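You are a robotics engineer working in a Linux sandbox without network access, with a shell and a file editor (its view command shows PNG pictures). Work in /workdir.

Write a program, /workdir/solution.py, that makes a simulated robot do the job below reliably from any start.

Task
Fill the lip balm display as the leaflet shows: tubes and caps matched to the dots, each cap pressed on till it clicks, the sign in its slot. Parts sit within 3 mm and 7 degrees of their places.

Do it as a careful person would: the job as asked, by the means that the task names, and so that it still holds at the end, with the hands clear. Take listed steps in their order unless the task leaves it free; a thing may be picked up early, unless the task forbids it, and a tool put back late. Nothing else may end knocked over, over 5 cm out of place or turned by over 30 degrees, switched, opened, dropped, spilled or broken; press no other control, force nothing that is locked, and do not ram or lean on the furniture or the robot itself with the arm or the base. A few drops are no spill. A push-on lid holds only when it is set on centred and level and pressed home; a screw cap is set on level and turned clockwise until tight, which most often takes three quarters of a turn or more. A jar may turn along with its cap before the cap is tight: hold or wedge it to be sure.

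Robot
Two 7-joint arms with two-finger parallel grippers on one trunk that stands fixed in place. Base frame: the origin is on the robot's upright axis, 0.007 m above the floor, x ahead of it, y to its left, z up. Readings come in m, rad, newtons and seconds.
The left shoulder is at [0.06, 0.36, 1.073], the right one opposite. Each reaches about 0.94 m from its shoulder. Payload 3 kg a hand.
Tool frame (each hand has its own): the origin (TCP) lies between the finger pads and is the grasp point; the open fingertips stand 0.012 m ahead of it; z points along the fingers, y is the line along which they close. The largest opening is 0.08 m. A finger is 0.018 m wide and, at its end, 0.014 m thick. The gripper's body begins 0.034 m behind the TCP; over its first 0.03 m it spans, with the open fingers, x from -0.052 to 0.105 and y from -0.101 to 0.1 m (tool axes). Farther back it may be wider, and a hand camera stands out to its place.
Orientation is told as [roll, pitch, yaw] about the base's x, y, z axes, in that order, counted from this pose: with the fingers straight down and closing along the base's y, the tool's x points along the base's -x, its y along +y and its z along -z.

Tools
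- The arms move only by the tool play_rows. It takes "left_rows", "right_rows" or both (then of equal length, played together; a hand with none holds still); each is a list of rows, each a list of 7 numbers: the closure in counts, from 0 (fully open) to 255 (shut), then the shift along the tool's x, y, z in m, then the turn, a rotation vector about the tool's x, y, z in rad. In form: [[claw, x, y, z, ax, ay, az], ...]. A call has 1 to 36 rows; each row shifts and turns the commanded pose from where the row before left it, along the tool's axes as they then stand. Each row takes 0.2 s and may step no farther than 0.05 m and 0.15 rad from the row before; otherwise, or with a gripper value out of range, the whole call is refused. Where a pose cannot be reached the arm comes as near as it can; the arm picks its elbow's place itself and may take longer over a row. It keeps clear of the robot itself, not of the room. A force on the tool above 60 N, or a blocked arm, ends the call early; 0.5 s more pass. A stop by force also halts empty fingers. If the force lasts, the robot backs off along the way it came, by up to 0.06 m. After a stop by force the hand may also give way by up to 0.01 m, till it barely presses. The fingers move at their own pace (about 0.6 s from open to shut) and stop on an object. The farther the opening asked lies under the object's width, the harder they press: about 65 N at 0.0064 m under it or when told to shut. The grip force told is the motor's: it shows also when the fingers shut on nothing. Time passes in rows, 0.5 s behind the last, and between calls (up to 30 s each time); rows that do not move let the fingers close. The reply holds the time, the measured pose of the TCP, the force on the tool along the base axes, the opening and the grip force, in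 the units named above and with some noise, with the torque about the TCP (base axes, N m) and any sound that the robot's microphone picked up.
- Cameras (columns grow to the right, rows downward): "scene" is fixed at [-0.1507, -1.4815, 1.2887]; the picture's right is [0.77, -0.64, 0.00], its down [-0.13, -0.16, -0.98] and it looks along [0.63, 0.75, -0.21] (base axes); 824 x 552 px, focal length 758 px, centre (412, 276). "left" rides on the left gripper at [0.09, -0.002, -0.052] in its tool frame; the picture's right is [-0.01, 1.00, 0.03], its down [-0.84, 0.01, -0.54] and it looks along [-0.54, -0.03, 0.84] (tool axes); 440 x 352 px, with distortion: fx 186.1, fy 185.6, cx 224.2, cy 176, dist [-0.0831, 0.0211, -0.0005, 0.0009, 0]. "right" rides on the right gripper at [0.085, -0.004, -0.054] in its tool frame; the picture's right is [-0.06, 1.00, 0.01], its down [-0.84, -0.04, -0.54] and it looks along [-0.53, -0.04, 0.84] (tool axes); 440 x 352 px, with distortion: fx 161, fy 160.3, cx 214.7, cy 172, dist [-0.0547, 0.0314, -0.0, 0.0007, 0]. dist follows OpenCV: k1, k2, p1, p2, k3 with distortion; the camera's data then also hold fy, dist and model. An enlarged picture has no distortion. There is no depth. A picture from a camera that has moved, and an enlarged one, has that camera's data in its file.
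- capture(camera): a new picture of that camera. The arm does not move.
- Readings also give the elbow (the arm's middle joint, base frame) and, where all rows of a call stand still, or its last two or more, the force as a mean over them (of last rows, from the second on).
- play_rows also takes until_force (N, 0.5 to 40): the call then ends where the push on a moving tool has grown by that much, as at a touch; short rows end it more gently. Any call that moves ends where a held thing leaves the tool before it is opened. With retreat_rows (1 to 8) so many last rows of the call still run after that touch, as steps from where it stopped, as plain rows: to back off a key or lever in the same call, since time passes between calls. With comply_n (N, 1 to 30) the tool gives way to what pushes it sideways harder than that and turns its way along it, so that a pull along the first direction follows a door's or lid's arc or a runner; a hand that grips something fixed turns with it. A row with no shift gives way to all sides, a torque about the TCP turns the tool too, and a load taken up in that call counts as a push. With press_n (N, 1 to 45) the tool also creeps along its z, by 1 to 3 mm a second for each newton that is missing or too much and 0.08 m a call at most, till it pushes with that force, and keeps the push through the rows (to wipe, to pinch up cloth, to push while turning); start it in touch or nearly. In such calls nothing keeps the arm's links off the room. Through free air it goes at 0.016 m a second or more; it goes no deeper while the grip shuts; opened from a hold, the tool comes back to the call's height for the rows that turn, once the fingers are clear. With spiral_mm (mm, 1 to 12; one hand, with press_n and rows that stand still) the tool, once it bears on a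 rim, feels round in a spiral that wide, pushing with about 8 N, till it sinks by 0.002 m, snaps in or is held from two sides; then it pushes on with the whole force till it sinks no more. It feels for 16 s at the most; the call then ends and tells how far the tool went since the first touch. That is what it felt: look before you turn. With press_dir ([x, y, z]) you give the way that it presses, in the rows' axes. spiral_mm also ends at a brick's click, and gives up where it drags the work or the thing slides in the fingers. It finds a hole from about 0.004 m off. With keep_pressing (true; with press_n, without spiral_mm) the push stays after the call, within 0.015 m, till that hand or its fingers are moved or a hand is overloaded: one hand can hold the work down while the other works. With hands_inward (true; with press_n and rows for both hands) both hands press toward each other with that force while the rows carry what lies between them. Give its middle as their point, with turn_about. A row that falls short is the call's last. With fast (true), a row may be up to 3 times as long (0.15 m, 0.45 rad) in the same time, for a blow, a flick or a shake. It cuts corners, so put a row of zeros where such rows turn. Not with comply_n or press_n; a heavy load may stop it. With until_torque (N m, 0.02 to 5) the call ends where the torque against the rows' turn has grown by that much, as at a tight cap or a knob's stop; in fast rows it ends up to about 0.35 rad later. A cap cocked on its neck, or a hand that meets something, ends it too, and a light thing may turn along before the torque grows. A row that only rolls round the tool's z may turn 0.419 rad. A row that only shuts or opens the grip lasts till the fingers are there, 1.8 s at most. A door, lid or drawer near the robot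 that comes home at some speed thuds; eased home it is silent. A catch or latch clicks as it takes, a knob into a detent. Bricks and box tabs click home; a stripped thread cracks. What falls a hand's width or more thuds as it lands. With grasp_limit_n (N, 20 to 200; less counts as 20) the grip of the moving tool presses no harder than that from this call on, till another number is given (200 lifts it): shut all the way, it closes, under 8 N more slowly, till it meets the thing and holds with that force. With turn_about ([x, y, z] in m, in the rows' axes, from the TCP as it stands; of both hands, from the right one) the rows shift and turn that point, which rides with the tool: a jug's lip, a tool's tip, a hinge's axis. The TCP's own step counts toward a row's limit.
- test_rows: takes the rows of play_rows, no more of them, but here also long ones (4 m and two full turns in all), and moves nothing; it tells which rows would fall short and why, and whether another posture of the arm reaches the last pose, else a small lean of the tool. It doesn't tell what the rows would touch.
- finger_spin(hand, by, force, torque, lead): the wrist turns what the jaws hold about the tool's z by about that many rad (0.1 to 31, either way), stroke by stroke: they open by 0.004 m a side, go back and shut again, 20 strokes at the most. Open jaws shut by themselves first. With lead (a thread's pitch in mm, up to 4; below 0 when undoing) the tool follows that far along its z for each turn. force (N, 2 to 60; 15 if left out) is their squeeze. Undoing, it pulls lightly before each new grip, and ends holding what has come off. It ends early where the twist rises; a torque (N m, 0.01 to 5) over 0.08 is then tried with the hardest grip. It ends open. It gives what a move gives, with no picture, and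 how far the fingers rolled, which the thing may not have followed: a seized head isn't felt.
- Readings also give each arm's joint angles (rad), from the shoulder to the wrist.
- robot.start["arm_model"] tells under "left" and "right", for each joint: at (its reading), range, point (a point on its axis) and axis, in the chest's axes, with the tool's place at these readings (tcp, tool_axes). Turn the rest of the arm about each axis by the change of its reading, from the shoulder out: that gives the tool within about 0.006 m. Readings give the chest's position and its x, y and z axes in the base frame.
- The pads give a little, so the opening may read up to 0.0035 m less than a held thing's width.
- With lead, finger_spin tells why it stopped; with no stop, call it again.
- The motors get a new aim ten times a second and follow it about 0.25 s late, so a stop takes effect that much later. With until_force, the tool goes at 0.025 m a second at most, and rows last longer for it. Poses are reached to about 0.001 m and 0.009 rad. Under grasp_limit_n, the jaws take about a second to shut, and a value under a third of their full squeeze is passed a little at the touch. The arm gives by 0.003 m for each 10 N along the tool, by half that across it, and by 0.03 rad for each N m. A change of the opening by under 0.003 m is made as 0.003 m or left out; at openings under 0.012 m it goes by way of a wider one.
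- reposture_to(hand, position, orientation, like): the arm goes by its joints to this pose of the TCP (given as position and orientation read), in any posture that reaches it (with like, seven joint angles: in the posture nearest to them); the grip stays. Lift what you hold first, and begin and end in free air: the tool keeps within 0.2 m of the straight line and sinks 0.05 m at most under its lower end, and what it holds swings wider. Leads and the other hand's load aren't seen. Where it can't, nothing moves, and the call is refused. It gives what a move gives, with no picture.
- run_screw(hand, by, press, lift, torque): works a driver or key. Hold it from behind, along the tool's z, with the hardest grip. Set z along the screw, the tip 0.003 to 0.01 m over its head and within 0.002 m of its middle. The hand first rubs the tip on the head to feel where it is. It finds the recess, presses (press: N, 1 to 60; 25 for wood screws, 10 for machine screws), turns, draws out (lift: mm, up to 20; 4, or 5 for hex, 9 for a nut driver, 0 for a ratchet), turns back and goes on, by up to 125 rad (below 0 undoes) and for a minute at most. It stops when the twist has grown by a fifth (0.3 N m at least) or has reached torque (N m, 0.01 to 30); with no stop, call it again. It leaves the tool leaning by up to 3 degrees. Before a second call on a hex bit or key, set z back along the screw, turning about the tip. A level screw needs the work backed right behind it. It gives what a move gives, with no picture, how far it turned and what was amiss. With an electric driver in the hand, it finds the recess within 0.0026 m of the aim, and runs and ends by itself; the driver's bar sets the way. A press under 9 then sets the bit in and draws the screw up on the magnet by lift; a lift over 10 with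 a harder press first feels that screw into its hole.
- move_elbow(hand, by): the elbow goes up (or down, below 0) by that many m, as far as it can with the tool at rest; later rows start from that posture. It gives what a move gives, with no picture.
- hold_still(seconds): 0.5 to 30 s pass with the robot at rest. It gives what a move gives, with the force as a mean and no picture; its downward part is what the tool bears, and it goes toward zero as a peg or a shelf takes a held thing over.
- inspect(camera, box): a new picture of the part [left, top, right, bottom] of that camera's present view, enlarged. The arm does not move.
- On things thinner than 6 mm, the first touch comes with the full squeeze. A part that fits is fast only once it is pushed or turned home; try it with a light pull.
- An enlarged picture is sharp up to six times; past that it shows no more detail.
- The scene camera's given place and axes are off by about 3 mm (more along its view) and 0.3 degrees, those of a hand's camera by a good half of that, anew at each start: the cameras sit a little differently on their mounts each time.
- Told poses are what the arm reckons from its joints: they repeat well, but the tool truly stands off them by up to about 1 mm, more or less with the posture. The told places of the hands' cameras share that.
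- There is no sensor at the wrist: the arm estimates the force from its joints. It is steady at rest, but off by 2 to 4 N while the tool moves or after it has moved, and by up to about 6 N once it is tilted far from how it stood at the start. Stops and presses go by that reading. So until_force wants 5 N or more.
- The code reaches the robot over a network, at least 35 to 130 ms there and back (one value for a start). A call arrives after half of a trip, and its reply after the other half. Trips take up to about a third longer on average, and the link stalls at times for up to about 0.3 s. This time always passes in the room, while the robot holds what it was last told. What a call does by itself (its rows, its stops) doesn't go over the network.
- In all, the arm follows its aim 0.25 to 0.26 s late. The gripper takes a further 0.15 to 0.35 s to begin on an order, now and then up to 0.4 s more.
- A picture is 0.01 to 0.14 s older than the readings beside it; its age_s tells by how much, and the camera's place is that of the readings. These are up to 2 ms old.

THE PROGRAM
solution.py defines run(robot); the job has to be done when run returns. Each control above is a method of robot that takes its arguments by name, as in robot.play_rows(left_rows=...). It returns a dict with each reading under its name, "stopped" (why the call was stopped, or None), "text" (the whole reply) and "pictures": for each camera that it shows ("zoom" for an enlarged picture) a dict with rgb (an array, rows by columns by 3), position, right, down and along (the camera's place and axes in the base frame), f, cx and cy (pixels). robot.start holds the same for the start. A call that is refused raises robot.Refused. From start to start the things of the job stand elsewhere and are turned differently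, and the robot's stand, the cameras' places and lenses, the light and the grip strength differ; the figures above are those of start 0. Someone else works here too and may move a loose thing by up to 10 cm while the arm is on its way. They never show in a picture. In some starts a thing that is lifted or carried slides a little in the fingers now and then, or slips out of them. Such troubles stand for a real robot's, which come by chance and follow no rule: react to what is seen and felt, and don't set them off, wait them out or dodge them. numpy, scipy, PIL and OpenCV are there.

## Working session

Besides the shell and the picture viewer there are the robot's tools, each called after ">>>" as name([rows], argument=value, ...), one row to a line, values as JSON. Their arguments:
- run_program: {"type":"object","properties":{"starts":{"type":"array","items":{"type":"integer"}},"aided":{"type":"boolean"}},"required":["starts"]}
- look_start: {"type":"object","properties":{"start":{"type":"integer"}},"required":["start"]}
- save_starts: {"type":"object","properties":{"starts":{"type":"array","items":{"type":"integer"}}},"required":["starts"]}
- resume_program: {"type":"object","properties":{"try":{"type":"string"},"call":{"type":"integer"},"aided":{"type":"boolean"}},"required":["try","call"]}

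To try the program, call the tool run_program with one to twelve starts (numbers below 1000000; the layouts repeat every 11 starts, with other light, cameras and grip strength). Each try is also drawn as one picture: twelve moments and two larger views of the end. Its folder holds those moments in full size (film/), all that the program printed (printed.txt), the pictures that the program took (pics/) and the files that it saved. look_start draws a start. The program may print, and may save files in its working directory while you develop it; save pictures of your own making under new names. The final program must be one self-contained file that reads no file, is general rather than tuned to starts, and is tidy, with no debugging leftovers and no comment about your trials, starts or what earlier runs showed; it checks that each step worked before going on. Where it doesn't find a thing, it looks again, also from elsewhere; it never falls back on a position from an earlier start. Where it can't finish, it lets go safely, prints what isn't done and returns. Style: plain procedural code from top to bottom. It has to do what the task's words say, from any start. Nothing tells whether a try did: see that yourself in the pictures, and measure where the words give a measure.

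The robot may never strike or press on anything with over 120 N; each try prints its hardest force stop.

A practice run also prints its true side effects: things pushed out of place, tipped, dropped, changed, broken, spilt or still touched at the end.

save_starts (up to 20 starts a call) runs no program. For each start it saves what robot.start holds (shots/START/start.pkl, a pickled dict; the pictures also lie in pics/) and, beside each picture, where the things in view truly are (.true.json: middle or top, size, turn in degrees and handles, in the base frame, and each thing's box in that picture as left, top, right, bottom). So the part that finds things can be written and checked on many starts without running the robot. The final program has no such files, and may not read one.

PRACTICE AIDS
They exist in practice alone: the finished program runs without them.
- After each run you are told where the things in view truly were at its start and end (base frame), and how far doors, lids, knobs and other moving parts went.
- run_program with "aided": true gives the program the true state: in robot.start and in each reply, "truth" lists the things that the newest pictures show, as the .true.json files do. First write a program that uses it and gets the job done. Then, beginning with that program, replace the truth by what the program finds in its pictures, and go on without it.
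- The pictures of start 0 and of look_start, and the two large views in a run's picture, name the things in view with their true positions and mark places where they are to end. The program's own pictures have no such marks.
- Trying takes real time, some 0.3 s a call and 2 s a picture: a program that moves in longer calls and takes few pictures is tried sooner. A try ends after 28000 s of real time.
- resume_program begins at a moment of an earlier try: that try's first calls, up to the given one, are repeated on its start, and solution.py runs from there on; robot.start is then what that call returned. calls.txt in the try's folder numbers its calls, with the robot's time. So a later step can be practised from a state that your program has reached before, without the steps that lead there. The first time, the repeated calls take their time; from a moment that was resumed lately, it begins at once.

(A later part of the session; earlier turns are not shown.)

```bash
cd /workdir && cat src/p5_find.py
```

```text
# ---------------------------------------------------------------- finding things

def guess_stand(view):
    """Find the pattern of the seven dots.  Returns the stand's pose and its apparent scale, or None."""
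    spots = {colour: size(np.subtract(hole, (DOT_AHEAD, 0, 0))) for colour, hole in HOLES.items()}
    wanted = {colour: complex(*spot[:2]) for colour, spot in spots.items()}
    seen = {}
    for colour, spot in spots.items():
        seen[colour] = []
        for blob in blobs(view, colour, 4):
            point = on_level(view, blob.mean(axis=0), world["mat"] + spot[2])
            if 0.1 < len(blob) / (np.pi * (size(DOT_RADIUS) * pixels_per_metre(view, point)) ** 2) < 2.5:
                seen[colour].append(complex(*point[:2]))
    best, best_score = None, 3.0
    for one, two in combinations(HOLES, 2):
        for a, b in product(seen[one], seen[two]):
            factor = (b - a) / (wanted[two] - wanted[one])
            origin = a - factor * wanted[one]
            if 0.8 < abs(factor) < 1.25:
                misses = [min([abs(point - origin - factor * wanted[colour]) for point in seen[colour]], default=1)
                          for colour in HOLES]
                score = np.sum(np.exp(-(np.array(misses) / 0.005) ** 2))
                if score > best_score:
                    pose = np.array([origin.real, origin.imag, world["mat"]]), yawed(np.angle(factor))
                    best, best_score = (pose, abs(factor)), score
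    return best


def measure_kit(views):
    """Measure the mat's height and the kit's scale from the stand as both cameras see it."""
    guesses = [(view, guess_stand(view)) for view in views]
    guesses = [(view, *guess) for view, guess in guesses if guess]
    if len({view["arm"]["name"] for view, _, _ in guesses}) < 2:
        return False
    sights = [unit(placed(pose, (0, 0, 40)) - view["eye"]) for view, pose, _ in guesses]
    across = [np.eye(3) - np.outer(sight, sight) for sight in sights]
    middle = np.linalg.solve(sum(across), sum(each @ view["eye"] for each, (view, _, _) in zip(across, guesses)))
    view, pose, factor = guesses[0]
    scale = world["scale"] * factor * (view["eye"][2] - middle[2]) / (view["eye"] - placed(pose, (0, 0, 40)))[2]
    pose = middle - 40 * MM * scale * UP, pose[1]

    def outline(numbers, seen_by):
        offset = numbers[5:] * seen_by["arm"]["side"]
        axes = yawed(numbers[3]) @ pose[1] * (1 + numbers[4]) * scale / world["scale"]
        return stand_outline((pose[0] + numbers[:3] + offset, axes))

    spread = [0.005] * 3 + [0.05, 0.03] + [1.2 * MM] * 3
    numbers, share, _ = fit_outline([view for view, _, _ in guesses], outline, spread, 0.004, hidden_test(STAND))
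    if share < 0.6:
        return False
    world["stand"] = pose[0] + numbers[:3], yawed(numbers[3]) @ pose[1]
    world["mat"], world["scale"] = world["stand"][0][2], scale * (1 + numbers[4])
    return True


def follow_stand(views):
    """Measure the stand's pose anew, wherever it now is.  Returns how far it has gone, or None if it isn't seen."""
    before = world["stand"]
    for view in [None] + views:
        guess = guess_stand(view) if view else ((np.r_[before[0][:2], world["mat"]], before[1]), 1.0)
        if guess:
            world["stand"] = guess[0]
            pose, share = fit_pose(views, STAND, guess[0], (0.004, 0.004, MM), (0, 0, 0.04), 0.004)
            if share > 0.6:
                world["stand"] = pose
                return np.abs(placed(pose, bounds_of(STAND)) - placed(before, bounds_of(STAND))).max()
    world["stand"] = before
    return None


def colour_scores(views, thing, feet, axes, hidden=None):
    """For each guess at a round part: how much of its colour lies inside and around it, and how much is in sight."""
    radius, length = size(RADIUS[thing[0]]), size(COLOURED_LENGTH[thing[0]])
    inner = [(u, v, 0) for u in (-0.65, 0, 0.65) for v in (-0.8, -0.4, 0, 0.4, 0.8)]
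    outer = [(u, v, 0) for u in (-1.45, 1.45) for v in (-0.6, 0, 0.6)]
    outer += [(u, v, v) for u in (-0.5, 0, 0.5) for v in (-1, 1)]
    u, v, beyond = np.array(inner + outer).T
    inside, outside, in_sight = np.zeros((3, len(feet)))
    for view in views if len(feet) else ():
        centres = feet + axes * length / 2
        sight = unit(centres - view["eye"])
        sideways = unit(np.cross(axes, sight))
        end_on = np.abs(np.sum(axes * sight, axis=1, keepdims=True))
        extent = length / 2 * np.sqrt(1 - end_on ** 2) + radius * end_on * np.sqrt(np.maximum(1 - u ** 2, 0))
        points = (centres[:, None] + (radius * u)[:, None] * sideways[:, None]
                  + (v * extent + 0.45 * radius * beyond)[..., None] * np.cross(sight, sideways)[:, None])
        pixels = project(view, points)
        match = sample(np.float32(colour_mask(view, thing[1])), pixels)
        shown = in_picture(view, pixels)
        if hidden and shown.any():
            shown[shown] = ~hidden(view, (points - radius * sight[:, None])[shown])
        weight = shown[:, :len(inner)].mean(axis=1)
        inside += (match * shown)[:, :len(inner)].mean(axis=1)
        outside += (match * shown)[:, len(inner):].mean(axis=1) * weight
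        in_sight += weight
    return inside / (in_sight + 0.15), outside / (in_sight + 0.15), in_sight


def sightings(views, thing):
    """The middles of the patches that have a part's colour and about its size, as (view, pixel)."""
    found = []
    for view in views:
        for blob in blobs(view, thing[1]):
            point = on_level(view, blob.mean(axis=0), world["mat"] + 0.02)
            if 0.3 < len(blob) / (size(RADIUS[thing[0]]) * pixels_per_metre(view, point)) ** 2 < 40:
                found.append((view, blob.mean(axis=0)))
    return found


def with_room(thing, guesses):
    """Those guesses that are within reach and do not put the part inside another one."""
    middles = guesses[:, :3] + guesses[:, 3:] * size(COLOURED_LENGTH[thing[0]]) / 2
    room = np.linalg.norm(middles[:, None] - solids(thing)[0][:, :3], axis=2).min(axis=1, initial=1.0)
    within = np.all((middles[:, :2] > WORK_AREA[0]) & (middles[:, :2] < WORK_AREA[1]), axis=1)
    return guesses[within & (room > 1.5 * size(RADIUS[thing[0]]))]


def resting_guesses(thing, seen):
    """Where a part could stand or lie on something level, or sit in the display: rows of (foot, axis)."""
    radius, length = size(RADIUS[thing[0]]), size(COLOURED_LENGTH[thing[0]])
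    level_axes = np.array([direction(90 * DEG, heading) for heading in np.arange(0, 180, 15) * DEG])
    guesses = [np.zeros((0, 6))]
    for (view, pixel), level in product(seen, world["mat"] + size([0] + [high[2] for _, high in STAND_BLOCKS[:2]])):
        middles = np.array([on_level(view, pixel, level + share * length) for share in np.linspace(0.1, 0.9, 9)])
        feet = np.c_[middles[:, :2], np.full(len(middles), level)]
        guesses.append(np.c_[feet, np.tile(UP, (len(feet), 1))][np.abs(support_height(feet) - level) < MM])
        middle = on_level(view, pixel, level + radius)
        if abs(support_height(middle[None])[0] - level) < MM:
            guesses.append(np.c_[middle - level_axes * length / 2, level_axes])
    seats = [np.r_[seat_of((thing[0], colour))[0], UP] for colour in HOLES
             if (("tube", colour) in world["done"]) == (thing[0] == "cap") and (thing[0], colour) not in world["done"]]
    return np.vstack([with_room(thing, np.concatenate(guesses)), *seats])


def leaning_guesses(thing, seen):
    """Guesses in all directions about the points where most lines of sight to the part's colour cross."""
    half = size(COLOURED_LENGTH[thing[0]]) / 2
    points = np.array([on_level(*each, world["mat"] + height) for each in seen for height in np.arange(0, 0.11, 0.003)])
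    points = with_room(thing, np.c_[points, np.zeros_like(points)])[:, :3]
    misses = [np.cross(points - view["eye"], unit(rays(view, pixel))) for view, pixel in seen]
    votes = np.exp(-np.sum(np.square(misses), axis=2) / 0.005 ** 2).sum(axis=0)
    axes = np.array([direction(slant, heading) for slant in np.arange(0, 91, 15) * DEG
                     for heading in np.linspace(0, 2 * np.pi, int(24 * np.sin(slant)) + 1, endpoint=False)])
    guesses = [np.zeros((0, 6))]
    while len(guesses) < 10 and votes.any():
        middle = points[votes.argmax()]
        votes[np.linalg.norm(points - middle, axis=1) < 0.012] = 0
        guesses += [np.c_[middle - axes * half * share, axes] for share in (0.8, 1.0, 1.2)]
    return np.concatenate(guesses)


def fit_resting(views, thing, pose, search, height_known=True):
    """Refine the pose of a thing that is at rest."""
    shift = search, search, MM if height_known else search
    if thing == SIGN:
        return fit_pose(views, SIGN, pose, shift, (0.004, 0.1, 0.08), search, (0, 0, SIGN_HEIGHT))
    turning = 0.0 if abs(pose[1][2, 2]) > 0.999 else (0.15, 0.15, 0)
    return fit_pose(views, thing, pose, shift, turning, search, (0, 0, LENGTH[thing[0]] / 2))


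def end_for_end(thing, pose):
    """A part turned over, so that its coloured body stays where it is."""
    return turned_about(pose, placed(pose, (0, 0, COLOURED_LENGTH[thing[0]] / 2)), np.pi * pose[1][:, 0])


def mouth_evidence(views, cap, pose):
    """Above zero if a cap's dark mouth is at the end where the pose has it, below zero if it is at the other."""
    disc = np.array(list(product(np.linspace(-3.5, 3.5, 5), np.linspace(-3.5, 3.5, 5), [0])))
    wall = np.array([CAP_RADIUS * direction(90 * DEG, angle) + level * UP
                     for angle in np.arange(0, 360, 20) * DEG for level in (5, 10, 15)])
    hidden, evidence = hidden_test(cap), 0.0
    for view in views:
        to_eye = unit(view["eye"] - middle_of(cap, pose)) @ pose[1]
        end = placed(pose, disc + CAP_LENGTH * UP * (to_eye[2] > 0))
        side = placed(pose, wall[wall[:, :2] @ unit(to_eye[:2]) > 0.5 * CAP_RADIUS])
        if 0.25 < abs(to_eye[2]) < 0.95 and in_picture(view, project(view, side)).all() and not hidden(view, end).any():
            ends, sides = (sample(view["hsv"], project(view, each)[None])[0, :, 2] for each in (end, side))
            brightness = np.percentile(ends, 25) / max(np.median(sides), 1)
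            evidence += to_eye[2] * np.clip(brightness - 0.62, -0.2, 0.2)
    return evidence


def best_guess(views, thing, guesses, last_seen, height_known):
    """Fit the likeliest guesses at a part.  Returns the best one's rating, pose and share of outline found."""
    inside, around, _ = colour_scores(views, thing, guesses[:, :3], guesses[:, 3:])
    guesses = guesses[np.argsort(around - inside - 0.2 * (guesses[:, 5] == 1))[:80]]
    bonus = 0.12 * (guesses[:, 5] == 1)
    if last_seen:
        guesses, bonus = np.vstack([guesses, np.r_[last_seen[0], last_seen[1][:, 2]]]), np.r_[bonus, 0.2]
    inside, around, in_sight = colour_scores(views, thing, guesses[:, :3], guesses[:, 3:], hidden_test(thing))
    scores = inside - around + bonus - 0.15 * np.clip(2 - in_sight, 0, 2)
    found, tried = [(0.0, None, 0.0)], []
    for i in np.argsort(-scores):
        if scores[i] < max(0.3, scores.max() - 0.12) or len(tried) == 3:
            break
        if all(np.linalg.norm(guesses[i, :3] - each) > 0.006 for each in tried):
            tried.append(guesses[i, :3])
            starts = [(guesses[i, :3], rotation_between(UP, guesses[i, 3:]))]
            if thing[0] == "tube" and not (height_known and is_upright(starts[0])):
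                starts.append(end_for_end(thing, starts[0]))
            for start in starts:
                pose, share = fit_resting(views, thing, start, 0.004, height_known)
                found.append((share + scores[i], pose, share))
    return max(found, key=lambda each: each[0])


def find_part(views, thing, last_seen):
    """The likeliest pose of a part, and the share of its outline that was found there."""
    seen = sightings(views, thing)
    rating, pose, share = best_guess(views, thing, resting_guesses(thing, seen), last_seen, True)
    if seen and (share < 0.65 or not is_upright(pose)):
        leaning = best_guess(views, thing, leaning_guesses(thing, seen), None, False)
        if leaning[0] > rating and leaning[2] > share + 0.08:
            _, pose, share = leaning
    if pose and thing[0] == "cap" and mouth_evidence(views, thing, pose) < 0:
        pose = end_for_end(thing, pose)
    return pose, share


def find_sign(views):
    """Find the standing sign by the long green stripe at its top."""
    found = []
    for view in views:
        for blob in blobs(view, "stripe", 15):
            points = on_level(view, blob, world["mat"] + size(SIGN_HEIGHT - SIGN_STRIPE / 2))
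            along = np.linalg.svd(points - points.mean(axis=0), full_matrices=False)[2][0]
            along *= np.sign(along[1])
            spread = (points - points.mean(axis=0)) @ along
            if not 0.9 < np.ptp(spread) / size(SIGN_HALF_LENGTH) < 2.4:
                continue
            for offset in (spread.min() + size(SIGN_HALF_LENGTH), spread.max() - size(SIGN_HALF_LENGTH)):
                foot = np.r_[(points.mean(axis=0) + offset * along)[:2], world["mat"]]
                found.append(fit_resting(views, SIGN, (foot, yawed(np.arctan2(-along[0], along[1]))), 0.005))
    return max((each for each in found if each[1] > 0.45), key=lambda each: each[1], default=(None, 0.0))


def presence(views, thing, pose):
    """How clearly a thing's colour shows where it should be, or None if that place is out of sight."""
    if thing[0] == "tube":
        # Seen from its end, a tube hides behind its white neck.
        views = [view for view in views if unit(view["eye"] - pose[0]) @ pose[1][:, 2] < 0.92]
    if thing != SIGN:
        inside, _, in_sight = colour_scores(views, thing, pose[0][None], pose[1][None, :, 2], hidden_test(thing))
        return inside[0] if in_sight[0] > 0.6 else None
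    stripe = placed(pose, np.linspace((0, -66, 85), (0, 66, 85), 20))
    matches = []
    for view in views:
        if not shows_face(view, pose) or size(SIGN_STRIPE) * pixels_per_metre(view, stripe[10]) < 5:
            continue
        pixels = project(view, stripe)
        nearby = cv2.dilate(colour_map(view, "stripe"), np.ones((7, 7), np.uint8))
        matches.extend(sample(nearby, pixels[None])[0][in_picture(view, pixels) & ~hidden_test(SIGN)(view, stripe)])
    return np.mean(matches) if len(matches) > 12 else None


def review(views, near):
    """Check that the loose things in sight are still there, and refine those near a point."""
    for thing, pose in list(world["loose"].items()):
        score = presence(views, thing, pose)
        if score is None or score > 0.12 and np.linalg.norm(pose[0] - near) > 0.15:
            continue
        refined, share = fit_resting(views, thing, pose, 0.003)
        if share > 0.6:
            world["loose"][thing] = refined
        elif score <= 0.12 and world["missed"].count(thing) < 2:
            world["missed"].append(thing)
            raise RuntimeError(f"the {named(thing)} is no longer where it was")


def calibrate_camera(robot, arm):
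    """Correct the camera's given place by where it sees the hand's own pads."""
    for x, y in ((0.55, 0.17), (0.58, 0.22), (0.52, 0.20)):
        travel(robot, arm, (np.array([x, arm["side"] * y, 0.95]), tool_axes(0, -30 * DEG)))
        view = look(robot, arm, np.concatenate([stroke[0] for stroke in pad_outline(arm["at"], arm["width"])]))
        numbers, share, _ = fit_outline(
            [view], lambda n, _: pad_outline(shifted(view["tool"], view["axes"] @ n), arm["width"]),
            (MM, MM, 3 * MM), 0.006, lambda _, points: np.zeros(len(points), bool))
        if share > 0.85:
            arm["camera_shift"] = -arm["camera_axes"] @ numbers
            return


def overview(robot, arm, place, band):
    """Three pictures side by side of a band of the work top."""
    if not arm["held"]:
        arm["claw"] = 0
    travel(robot, arm, (np.multiply(place, (1, arm["side"], 1)), tool_axes(0)))
    views = []
    for aside in (0.0, -0.22, 0.22):
        y = arm["at"][0][1] + aside
        frame = np.array([(band[0], y, 0), (band[1], y, 0.09), (band[1], y - 0.13, 0.03), (band[1], y + 0.13, 0.03)])
        views.append(look(robot, arm, frame + world["mat"] * UP, 0.005))
        if world["stand"] is None and aside == 0:
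            balance_white(views[0])
    return views


def is_in_place(thing, pose):
    """Whether a thing at this pose is in its place in the display; a cap may still want pressing."""
    middle = (0, 0, LENGTH[thing[0]] / 2)
    off = placed(pose, middle) - placed(seat_of(thing), middle)
    low_enough = abs(off[2]) < (5 * MM if thing[0] == "cap" else 2.5 * MM)
    return np.linalg.norm(off[:2]) < 2.8 * MM and low_enough and angle_between(pose[1][:, 2], UP) < 6 * DEG


def find_things(views, last_seen):
    """Find each thing that is neither in its place nor in a hand.  Returns the least sure one's share."""
    for thing in list(world["done"]):
        score = presence(views, thing, seat_of(thing))
        if score is not None and score < 0.12:
            world["done"].discard(thing)
            world["clicked"].discard(thing)
    world["loose"], shares = {}, {}
    wanted = [SIGN] + [(kind, colour) for kind in ("tube", "cap") for colour in HOLES]
    wanted = [thing for thing in wanted if thing not in known_poses()]
    # The second round knows what hides what.
    for thing in wanted + wanted:
        world["loose"].pop(thing, None)
        pose, shares[thing] = find_sign(views) if thing == SIGN else find_part(views, thing, last_seen.get(thing))
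        if shares[thing] > 0.3:
            world["loose"][thing] = pose
    return min(shares.values(), default=1.0)


def survey(robot):
    """Find the stand and all the loose things, looking from more places while one is missing or in doubt."""
    views, last_seen = [], world["loose"]
    world["views"] = views
    for number, lookout in enumerate(LOOKOUTS):
        for arm in arms.values():
            views += overview(robot, arm, *lookout)
        if number == 0 or world["stand"] is None and not measure_kit(views):
            continue
        if follow_stand(views) is not None and find_things(views, last_seen) > 0.5:
            break
    if world["stand"] is None:
        raise RuntimeError("the stand was not found")
    for thing, pose in list(world["loose"].items()):
        if is_in_place(thing, pose):
            del world["loose"][thing]
            world["done"].add(thing)
    things = {**world["loose"], STAND: world["stand"]}
    world["far"] = max(world["far"], *(placed(pose, bounds_of(thing))[:, 0].max() for thing, pose in things.items()))
```

```bash
cd /workdir && cat src/p6_plan.py
```

```text
# ---------------------------------------------------------------- choosing grasps
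# A pose's cost grows as the arm nears the end of its reach or the hand comes close to something.

def clearance(arm, pose, width, spots):
    """The hand's least distance from the spots, the mat and the leaflet that leans behind the kit."""
    boxes = boxes_with_camera(arm, width)
    middles, halves = boxes.mean(axis=1), (boxes[:, 1] - boxes[:, 0]) / 2

    def room(origin, normal):
        local = normal @ pose[1]
        return (pose[0] - origin) @ normal + middles @ local - halves @ np.abs(local)

    over_mat = room(world["mat"] * UP, UP)[len(FINGER_BOXES) * 2:].min()
    before_leaflet = room(np.array([world["far"] + 0.035, 0, world["mat"]]), unit(np.array([-1, 0, 0.4]))).min()
    local = (spots[:, :3] - pose[0]) @ pose[1]
    close = local[:, 2] < 0.035
    outside = np.maximum(np.abs(local[close, None] - middles) - halves, 0)
    gaps = np.sqrt(np.sum(outside ** 2, axis=2).min(axis=1)) - spots[close, 3]
    return min(over_mat, before_leaflet, gaps.min(initial=1.0))


def pose_cost(arm, pose, width, spots):
    reach = max(stretch(arm, pose[0] + lift * UP, pose[1][:, 2]) for lift in (0, 0.035))
    if reach > REACH or pose[1][2, 2] > -0.35:
        return np.inf
    wrist = abs(wrist_turn(arm, pose)[1])
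    gap = clearance(arm, pose, width, spots) if wrist < 148 * DEG else 0.0
    if gap < 1.5 * MM:
        return np.inf
    return (max(reach - 0.685, 0) / 0.018) ** 2 + (max(0.011 - gap, 0) / 0.0035) ** 2 + (wrist / (150 * DEG)) ** 4


def grasp_at(nominal_mm, axes):
    """A thing's pose in the tool frame when the pads' middle is on this point of it, with the tool at these axes."""
    return in_frame((size(nominal_mm) - PAD_MIDDLE * MM * axes[:, 2], axes), (np.zeros(3), np.eye(3)))


def best_holding(arm, pose, in_hand, width, spots):
    """The cheapest way round a part's axis to hold it at this pose: (cost, the tool's pose)."""
    axis = pose[1][:, 2]
    axes = rotation_between(UP, axis) @ yawed(0 if is_upright(pose) else np.arctan2(axis[1], axis[0]))
    best = np.inf, None
    for spin in np.arange(0, 360, 10 if is_upright(pose) else 180) * DEG:
        tool = tool_holding((pose[0], axes @ yawed(spin)), in_hand)
        tips = tool[0][2] + 12.2 * MM * tool[1][2, 2] - PAD_HALF_WIDTH * MM * abs(tool[1][2, 0])
        tool = shifted(tool, max(pose[0][2] - size(CAP_RADIUS) * (not is_upright(pose)) + 2 * MM - tips, 0) * UP)
        best = min(best, (pose_cost(arm, tool, width, spots), tool), key=lambda each: each[0])
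    return best


def opening(kind, spare):
    return 2 * size(RADIUS[kind]) + spare


def plan_part(thing, goal):
    """The best grasp that serves both for picking a part up and for standing it at the goal: (cost, arm, pose)."""
    kind, pose = thing[0], world["loose"][thing]
    here, there = obstacles(pose[0], thing), obstacles(goal[0], thing, ("tube", thing[1]))
    best = np.inf, None, None
    for tilt, height, arm in product(sorted(range(-65, 60, 5), key=abs), GRASP_HEIGHTS[kind], arms.values()):
        cost = (tilt / 25) ** 2 + GRASP_HEIGHTS[kind].index(height) * 0.5
        if cost < best[0]:
            in_hand = grasp_at((0, 0, height), tool_axes(0, tilt * DEG))
            picking, tool = best_holding(arm, pose, in_hand, opening(kind, PICK_SPARE), here)
            if cost + picking < best[0]:
                cost += picking + best_holding(arm, goal, in_hand, opening(kind, RELEASE_SPARE), there)[0]
                best = min(best, (cost, arm, tool), key=lambda each: each[0])
    return best


def plan_press(cap):
    """The best pose for shut fingertips on top of a cap: (cost, arm, pose)."""
    seat = seat_of(cap)
    spots = obstacles(seat[0], cap, ("tube", cap[1]))
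    best = np.inf, None, None
    for tilt, arm in product(sorted(range(-30, 35, 5), key=abs), arms.values()):
        cost = (tilt / 10) ** 2 + 4 * (np.linalg.norm(arm["at"][0] - seat[0]) > 0.1)
        if cost < best[0]:
            axes = tool_axes(0, tilt * DEG)
            touching = np.array([6.0 * np.sign(tilt), 0, 12.2]) * MM
            in_hand = in_frame((size(CAP_LENGTH) * UP - axes @ touching, axes), (np.zeros(3), np.eye(3)))
            pressing, tool = best_holding(arm, seat, in_hand, 0.0, spots)
            best = min(best, (cost + pressing, arm, tool), key=lambda each: each[0])
    return best


def slot_entry(lean, depth, dip=0.0, inset=0.0):
    """The sign's pose when it leans toward the robot and reaches this far (m) into the slot.

    dip turns it so that one corner leads (the left one above zero), inset keeps that corner off the slot's end.
    """
    leaning = world["stand"][1] @ turn([0, -lean, 0])
    axes, end = leaning @ turn([-dip, 0, 0]), np.sign(dip) * SIGN_HALF_LENGTH
    corner = placed(world["stand"], (SLOT_X, end, SLOT_TOP)) - leaning @ (0, np.sign(dip) * inset, depth)
    return corner - size(end) * axes[:, 1], axes


def depth_at(lean):
    """How far a leaning sign goes into the slot before it would jam."""
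    return size(min(3 + 1.2 / np.tan(lean + 0.001), SLOT_DEPTH))


def best_lean(arm, in_hand, spots):
    """The least costly lean at which this arm can bring the held sign into the slot: (cost, lean)."""
    options = []
    for degrees in (0, 3, 8, 12):
        tool = tool_holding(slot_entry(degrees * DEG, depth_at(degrees * DEG)), in_hand)
        options.append((pose_cost(arm, tool, SIGN_OPENING, spots) + degrees / 3 + 8 * (degrees > 3), degrees * DEG))
    return min(options)


def sign_pinches(arm):
    """The pinches on the sign's top edge as (own cost, cost at the slot, the sign's pose in the hand)."""
    spots, pinches = obstacles(seat_of(SIGN)[0], SIGN), []
    for tilt, along, side in product(range(-50, 60, 10), (0, -25, 25, -50, 50), (-90, 90)):
        in_hand = grasp_at((0, along, PINCH_HEIGHT), tool_axes(side * DEG, tilt * DEG))
        sees_end = abs((arm["camera_place"] - in_hand[0]) @ in_hand[1][:, 1]) > size(SIGN_HALF_LENGTH + 15)
        cost = (tilt / 30) ** 2 + (along / 60) ** 2 + 1.5 * (not sees_end)
        pinches.append((cost, best_lean(arm, in_hand, spots)[0], in_hand))
    return sorted(pinches, key=lambda pinch: pinch[0])


def least_slot_cost():
    return min(cost + at_slot for arm in arms.values() for cost, at_slot, _ in sign_pinches(arm))


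def top_edge(pose):
    return box_spots(pose, *size([(0, -SIGN_HALF_LENGTH, SIGN_HEIGHT), (0, SIGN_HALF_LENGTH, SIGN_HEIGHT)]), 0.005)


def tipped_sign(pose, lean):
    """The sign leaning toward the robot: about its foot as far as its holder allows, then about the pinch."""
    at_foot = np.clip(lean, -HOLDER_PLAY, HOLDER_PLAY)
    pose = turned_about((pose[0], yawed(yaw_of(pose[1]))), pose[0], -at_foot * pose[1][:, 1])
    return turned_about(pose, placed(pose, (0, 0, PINCH_HEIGHT)), (at_foot - lean) * pose[1][:, 1])


def plan_sign():
    """The best pinch for picking the sign up: (cost, arm, pose, the sign's pose in the hand).

    The hand may lean for more reach.  If the pinch does not serve at the slot, it leaves room for the other hand.
    """
    pose = world["loose"][SIGN]
    spots, passing_on = obstacles(pose[0], SIGN), least_slot_cost() + HANDOVER_COST
    best = np.inf, None, None, None
    for arm in arms.values():
        for own, at_slot, in_hand in sign_pinches(arm):
            outward = arm["side"] * ((0, 0, -0.06) - in_hand[0]) @ in_hand[1][:, 1]
            later = min(at_slot, passing_on + (max(0.06 - outward, 0) / 0.02) ** 2)
            for lean in sorted(range(-10, 22, 2), key=abs):
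                cost = own + later + (lean / 6) ** 2
                if cost < best[0]:
                    tipped = tipped_sign(pose, lean * DEG)
                    tool = tool_holding(tipped, in_hand)
                    cost += pose_cost(arm, tool, SIGN_PICK_OPENING, np.concatenate([spots, top_edge(tipped)]))
                    best = min(best, (cost, arm, tool, in_hand), key=lambda each: each[0])
    return best


def plan_take_over(giver):
    """The best pinch for the other hand on the held sign: (cost, the sign's pose in that hand)."""
    taker, pose = other_arm(giver), held_pose(giver)
    hand = [box_spots(giver["at"], *box, 0.012, 0.012) for box in boxes_with_camera(giver, SIGN_OPENING)]
    spots = np.concatenate(hand + [top_edge(pose)])
    best = np.inf, None
    for own, at_slot, in_hand in sign_pinches(taker):
        cost, tool = own + min(at_slot, 40), tool_holding(pose, in_hand)
        if cost < best[0]:
            cost += max(pose_cost(taker, each, SIGN_OPENING, spots) for each in (tool, drawn_back(tool, 0.05)))
            best = min(best, (cost, in_hand), key=lambda each: each[0])
    return best


def is_bare_mat(views, point):
    """Whether a patch around the point is plain and pale in the views that show it."""
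    patch = point + np.array(list(product(np.linspace(-0.02, 0.02, 11), np.linspace(-0.02, 0.02, 11), [0])))
    hidden, verdicts = hidden_test(), []
    for view in views:
        pixels = project(view, patch)
        shown = in_picture(view, pixels) & ~hidden(view, patch)
        if shown.mean() > 0.7:
            _, saturation, value = sample(view["hsv"], pixels[None])[0][shown].T
            verdicts.append(saturation.max() < 0.2 and value.min() > 0.65 * np.median(value))
    return bool(verdicts) and all(verdicts)


def free_place(*left_out):
    """An upright pose on bare mat with room around it, as near as can be to where both arms reach with ease."""
    spots = obstacles(np.array([0.7, 0.0]), *left_out)
    options = []
    for x, y in product(np.arange(0.62, 0.78, 0.015), np.arange(-0.14, 0.15, 0.02)):
        room = np.linalg.norm(spots[:, :2] - (x, y), axis=1).min(initial=1.0)
        options.append((np.hypot(x - 0.68, y) + 5 * max(0.06 - room, 0), x, y, room))
    for _, x, y, room in sorted(options):
        point = np.array([x, y, world["mat"]])
        if room > 0.03 and is_bare_mat(world["views"], point):
            return point, np.eye(3)
    raise RuntimeError("there is no free place on the mat")
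```

```bash
cd /workdir && cat src/p7_parts.py
```

```text
# ---------------------------------------------------------------- picking up

def look_at(robot, arm, things, margin=0.01):
    """A picture that frames these things, given as pairs (thing, pose)."""
    return look(robot, arm, np.concatenate([placed(pose, bounds_of(thing)) for thing, pose in things]), margin)


def follow(thing, grasp, before):
    """A grasp that was made for a thing's earlier pose, brought to where the thing is now known to be."""
    now = world["loose"][thing]
    if thing == SIGN:
        return from_frame(now, in_frame(before, grasp))
    middle = (0, 0, 0.7 * LENGTH[thing[0]])
    return shifted(grasp, placed(now, middle) - placed(before, middle))


def approach(robot, arm, thing, grasp, width):
    """Bring the open hand down to a grasp, looking twice on the way, and correct it by what is seen."""
    park(robot, other_arm(arm))
    arm["claw"] = claw_for(width)
    travel(robot, arm, grasp)
    pose = world["loose"][thing]
    around = pose[0] + 0.03 * UP + corners((-0.08, -0.08, 0), (0.08, 0.08, 0))
    review([look(robot, arm, np.r_[around, placed(pose, bounds_of(thing))])], pose[0])
    grasp, pose = follow(thing, grasp, pose), world["loose"][thing]
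    if clearance(arm, grasp, width, obstacles(pose[0], thing)) < 0.5 * MM:
        raise RuntimeError(f"there is no room for the hand at the {named(thing)}")
    heights = arm["aim"][0][2] - 0.01, grasp[0][2] + 0.06, grasp[0][2] + 0.03
    move(robot, arm, [raised_to(arm, grasp, height) for height in heights], 0.03)
    view = look_at(robot, arm, [(thing, pose)], 0.015)
    seen, share = fit_resting([view], thing, pose, 0.005)
    if share > 0.4:
        world["loose"][thing] = seen
    elif thing == SIGN or presence([view], thing, pose) is not None:
        raise RuntimeError(f"the {named(thing)} is not under the hand")
    grasp = follow(thing, grasp, pose)
    play(robot, arm, [(arm["aim"][0] + (grasp[0] - arm["at"][0]) * (1, 1, 0) - 0.004 * UP, grasp[1])], still=1)
    if lower_till_touch(robot, arm, arm["aim"][0][2] - grasp[0][2], 8) and arm["at"][0][2] > grasp[0][2] + 3 * MM:
        raise RuntimeError(f"the hand met something on its way down to the {named(thing)}")


def let_go(robot, arm, width):
    arm["held"] = None
    set_fingers(robot, arm, width)


def grip(robot, arm, thing):
    """Shut the fingers and check that the thing is between them."""
    open_width = arm["width"]
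    if thing == SIGN:
        # Shut briskly, so that the tipping sign has no time to sink between the pads.
        set_fingers(robot, arm, 0.0, grasp_limit_n=200)
    set_fingers(robot, arm, 0.0, grasp_limit_n=22)
    least, most = (0.15, 4) if thing == SIGN else (0.6, 1.15)
    if not least < arm["width"] / opening(thing[0], 0) < most:
        let_go(robot, arm, open_width)
        raise RuntimeError(f"the fingers did not close on the {named(thing)}")


def take(robot, arm, thing, in_hand=None):
    """Grip the thing between the fingers and lift it clear."""
    grip(robot, arm, thing)
    pose = world["loose"].pop(thing)
    if in_hand is None:
        place, axes = in_frame(arm["at"], pose)
        in_hand = place * (1, 0, 1), rotation_between(axes[:, 2], unit(axes[:, 2] * (1, 0, 1))) @ axes
    arm.update(held=thing, in_hand=in_hand, tries_left=2)
    move(robot, arm, [shifted(arm["aim"], 0.03 * (pose[1][:, 2] if is_upright(pose) else UP))], 0.006)


def pick_part(robot, candidates):
    """Pick up one of these parts.  It is bound for the mat if no one grasp serves for the whole way."""
    plans = []
    for thing in candidates:
        cost, arm, grasp = plan_part(thing, seat_of(thing))
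        plans.append((cost, arm, grasp, thing, False))
        if cost > 6:
            cost, arm, grasp = plan_part(thing, free_place(thing))
            plans.append((cost + 3 + 20 * world["relayed"].count(thing), arm, grasp, thing, True))
        if min(plan[0] for plan in plans) < 4 or thing in world["relayed"] and plans[0][0] < 12:
            break
    cost, arm, grasp, thing, relay = min(plans, key=lambda plan: plan[0])
    if cost == np.inf:
        raise RuntimeError("no grasp was found for the " + " or the ".join(named(each) for each in candidates))
    approach(robot, arm, thing, grasp, opening(thing[0], PICK_SPARE))
    take(robot, arm, thing)
    if relay:
        arm["tries_left"] = 0


def pick_sign(robot):
    cost, arm, grasp, in_hand = plan_sign()
    if cost == np.inf:
        raise RuntimeError("no grasp was found for the sign")
    approach(robot, arm, SIGN, grasp, SIGN_PICK_OPENING)
    take(robot, arm, SIGN, in_hand)


# ---------------------------------------------------------------- putting in tubes and caps

def measure_in_hand(arm, view):
    """Find how a part sits between the pads, which may have let it slide.  Returns whether it was seen."""
    thing, hidden = arm["held"], hidden_test(arm["held"])
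    before = from_frame(view["tool"], arm["in_hand"])
    _, y, z = view["tool"][1].T
    axis, pads = before[1][:, 2], view["tool"][0] + PAD_MIDDLE * MM * z

    def adjusted(pose, numbers):
        return shifted(turned_about(pose, pads, numbers[3] * y), numbers[:3] @ [np.cross(y, axis), y, axis])

    results = []
    for swing, slide in product((0, -8, 8, -20, 20), (0, -3, -7, -12, 5, -20)):
        start = shifted(turned_about(before, pads, swing * DEG * y), slide * MM * axis)
        numbers, share, _ = fit_outline([view], lambda n, _: outline_of(thing, adjusted(start, n), view, start),
                                        (0.6 * MM, 0.5 * MM, 2 * MM, 0.08 if swing else 0.004), 0.003, hidden)
        results.append((share - 0.25 * (swing != 0), adjusted(start, numbers)))
        if max(each[0] for each in results) > 0.75:
            break
    share, pose = max(results, key=lambda each: each[0])
    if share > 0.3:
        arm["in_hand"] = in_frame(view["tool"], pose)
    return share > 0.3


def straight_over(arm, point):
    """The tool's pose that brings the held part upright with its lower end at this point."""
    axes = arm["aim"][1]
    axis = axes @ arm["in_hand"][1][:, 2]
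    if angle_between(axis, UP) > 1.2 * DEG:
        axes = rotation_between(axis, UP) @ axes
    return point - axes @ arm["in_hand"][0], axes


def carry_over(robot, arm, goal):
    """Carry the held part to above an upright pose, with the hand turned so that it has room there."""
    thing = arm["held"]
    spots = obstacles(goal[0], thing, ("tube", thing[1]))
    _, tool = best_holding(arm, goal, arm["in_hand"], opening(thing[0], RELEASE_SPARE), spots)
    if tool is None:
        raise RuntimeError(f"the {named(thing)} cannot be put in place as it is held")
    park(robot, other_arm(arm))
    travel(robot, arm, tool)


def check_stand(view):
    """Measure the stand anew.  Returns whether it is still where the hand was sent for it."""
    gone = follow_stand([view])
    if gone is None:
        raise RuntimeError("the stand is not seen")
    return gone < 0.008


def measure_standing(view, thing):
    """The pose of a tube or a cap in the display, where it may lean a little."""
    start = shifted(seat_of(thing), (thing[0] == "cap") * size(CAP_PROUD) * UP)
    pose, share = fit_pose([view], thing, start, (0.6 * MM, 0.6 * MM, 2 * MM), (0.02, 0.02, 0), 0.005)
    if share > 0.35 and is_in_place(thing, pose):
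        return pose
    if world["missed"].count(thing) < 2:
        world["missed"].append(thing)
        world["done"].discard(thing)
        raise RuntimeError(f"the {named(thing)} is not seen in its place")
    return start


def mouth_of(thing, view=None):
    """Where a part's lower end goes in: the hole's mouth for a tube, the top of its tube for a cap."""
    tube = "tube", thing[1]
    if thing == tube:
        return placed(world["stand"], HOLES[thing[1]])
    return placed(measure_standing(view, tube) if view else seat_of(tube), (0, 0, TUBE_LENGTH))


def line_up(robot, arm):
    """Hold the part just over its hole or tube, correcting by sight.  Returns that mouth's place."""
    thing, tube = arm["held"], ("tube", arm["held"][1])
    for _ in range(3):
        move(robot, arm, [straight_over(arm, mouth_of(thing) + 0.008 * UP)], 0.03)
        view = look_at(robot, arm, [(STAND, world["stand"]), (thing, held_pose(arm))], 0.0)
        if not check_stand(view):
            raise RuntimeError("the stand has moved")
        if thing != tube:
            view = look_at(robot, arm, [(thing, held_pose(arm)), (tube, seat_of(tube))], 0.004)
        if not measure_in_hand(arm, view):
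            raise RuntimeError(f"the {named(thing)} is not seen in the hand")
        mouth = mouth_of(thing, view)
        off = mouth - held_pose(arm)[0]
        if angle_between(held_pose(arm)[1][:, 2], UP) < 2.5 * DEG and -0.012 < off[2] < -0.004:
            break
    for _ in range(2):
        off = mouth - held_pose(arm)[0]
        if np.linalg.norm(off[:2]) > 0.2 * MM:
            play(robot, arm, [shifted(arm["aim"], off * (1, 1, 0) - 1.6 * MM * UP)], still=2)
    return mouth


def push_in(robot, arm, mouth, depth):
    """Lower the held part till it touches.  Returns whether it went in below the mouth by about this depth."""
    for force in (6, 10):
        lower_till_touch(robot, arm, held_pose(arm)[0][2] - mouth[2] + depth + 4 * MM, force)
        reached = mouth[2] - held_pose(arm)[0][2]
        if reached < 2 * MM or reached > depth - 2.5 * MM:
            break
    return reached > depth - 5 * MM


def feel_in(robot, arm):
    """Search for the opening in a small spiral under a light push."""
    play(robot, arm, [], still=3, press_n=9, spiral_mm=3, press_dir=(-UP @ arm["aim"][1]).tolist())
    arm["aim"] = arm["at"][0], arm["aim"][1]


def fit_part(robot, arm):
    """Put the held tube into its hole, or the held cap on its tube, and let go."""
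    thing = arm["held"]
    for _ in range(3):
        carry_over(robot, arm, seat_of(thing))
        view = look_at(robot, arm, [(STAND, world["stand"]), (thing, held_pose(arm))])
        measure_in_hand(arm, view)
        if check_stand(view):
            break
    review([view], seat_of(thing)[0])
    depth = size(HOLE_DEPTH if thing[0] == "tube" else TUBE_LENGTH - TUBE_BODY - CAP_PROUD)
    for attempt in range(4):
        mouth, clicks = line_up(robot, arm), world["clicks"]
        if push_in(robot, arm, mouth, depth):
            break
        if attempt:
            feel_in(robot, arm)
            if push_in(robot, arm, mouth, depth):
                break
        rise(robot, arm, max(mouth[2] - held_pose(arm)[0][2], 0) + 0.01)
    else:
        raise RuntimeError(f"the {named(thing)} would not go in")
    let_go(robot, arm, opening(thing[0], RELEASE_SPARE))
    world["done"].add(thing)
    if world["clicks"] > clicks:
        world["clicked"].add(thing)
    rise(robot, arm, 0.035)
    if is_finished(thing):
        confirm_seated(robot, arm, thing)


def confirm_seated(robot, arm, thing):
    """Look whether a tube or cap is down in its place.  Returns its pose."""
    return measure_standing(look_at(robot, arm, [(thing, seat_of(thing))], 0.018), thing)


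def press_cap(robot, cap):
    """Press a cap down with the shut fingertips, harder in stages, till it clicks."""
    _, arm, tool = plan_press(cap)
    if tool is None:
        raise RuntimeError(f"the {named(cap)} cannot be reached for pressing")
    park(robot, other_arm(arm))
    above = shifted(tool, 0.03 * UP)
    shift, turning = in_frame(arm["aim"], above)
    if np.linalg.norm(shift) > 0.03 or Rotation.from_matrix(turning).magnitude() > 0.3:
        travel(robot, arm, tool)
    move(robot, arm, [above], 0.03)
    top = (0, 0, CAP_LENGTH)
    tool = shifted(tool, placed(confirm_seated(robot, arm, cap), top) - placed(seat_of(cap), top))
    arm["claw"], clicks = 255, world["clicks"]
    move(robot, arm, [above, above, shifted(tool, 0.004 * UP)], 0.01)
    if not lower_till_touch(robot, arm, 0.018, 6):
        raise RuntimeError(f"the fingertips missed the {named(cap)}")
    start, down = arm["aim"], (-UP @ arm["aim"][1]).tolist()
    for force in (13, 21, 29, 37, 45, 45, None):
        if world["clicks"] > clicks:
            break
        # The arm bends under the load, which would carry the fingertips aside.
        steady = shifted(arm["aim"], (start[0] - arm["at"][0]) * (1, 1, 0))
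        if force is None:
            play(robot, arm, [shifted(steady, -0.006 * UP)], 0.001, still=2)
        elif play(robot, arm, [steady], still=2, press_n=force, press_dir=down):
            break
    eased = shifted(start, 0.8 * MM * max(arm["force"][2], 0) * UP)
    play(robot, arm, [eased, shifted(eased, 0.03 * UP)], 0.012, still=2)
    if world["clicks"] == clicks:
        raise RuntimeError(f"the {named(cap)} did not click")
    world["clicked"].add(cap)


def set_down(robot, arm):
    """Stand the held part upright on a free place of the mat and let go."""
    thing = arm["held"]
    goal = free_place(thing)
    carry_over(robot, arm, goal)
    measure_in_hand(arm, look_at(robot, arm, [(thing, held_pose(arm)), (thing, goal)], 0.03))
    move(robot, arm, [straight_over(arm, goal[0] + 0.009 * UP)], 0.03)
    measure_in_hand(arm, look_at(robot, arm, [(thing, held_pose(arm))], 0.015))
    move(robot, arm, [straight_over(arm, goal[0] + 0.005 * UP)])
    for force in (5, 8):
        lower_till_touch(robot, arm, held_pose(arm)[0][2] - goal[0][2] + 0.005, force)
        if held_pose(arm)[0][2] < goal[0][2] + 2 * MM:
            break
    world["loose"][thing] = np.r_[held_pose(arm)[0][:2], world["mat"]], np.eye(3)
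    world["relayed"].append(thing)
    let_go(robot, arm, opening(thing[0], PICK_SPARE))
    rise(robot, arm, 0.035)
```

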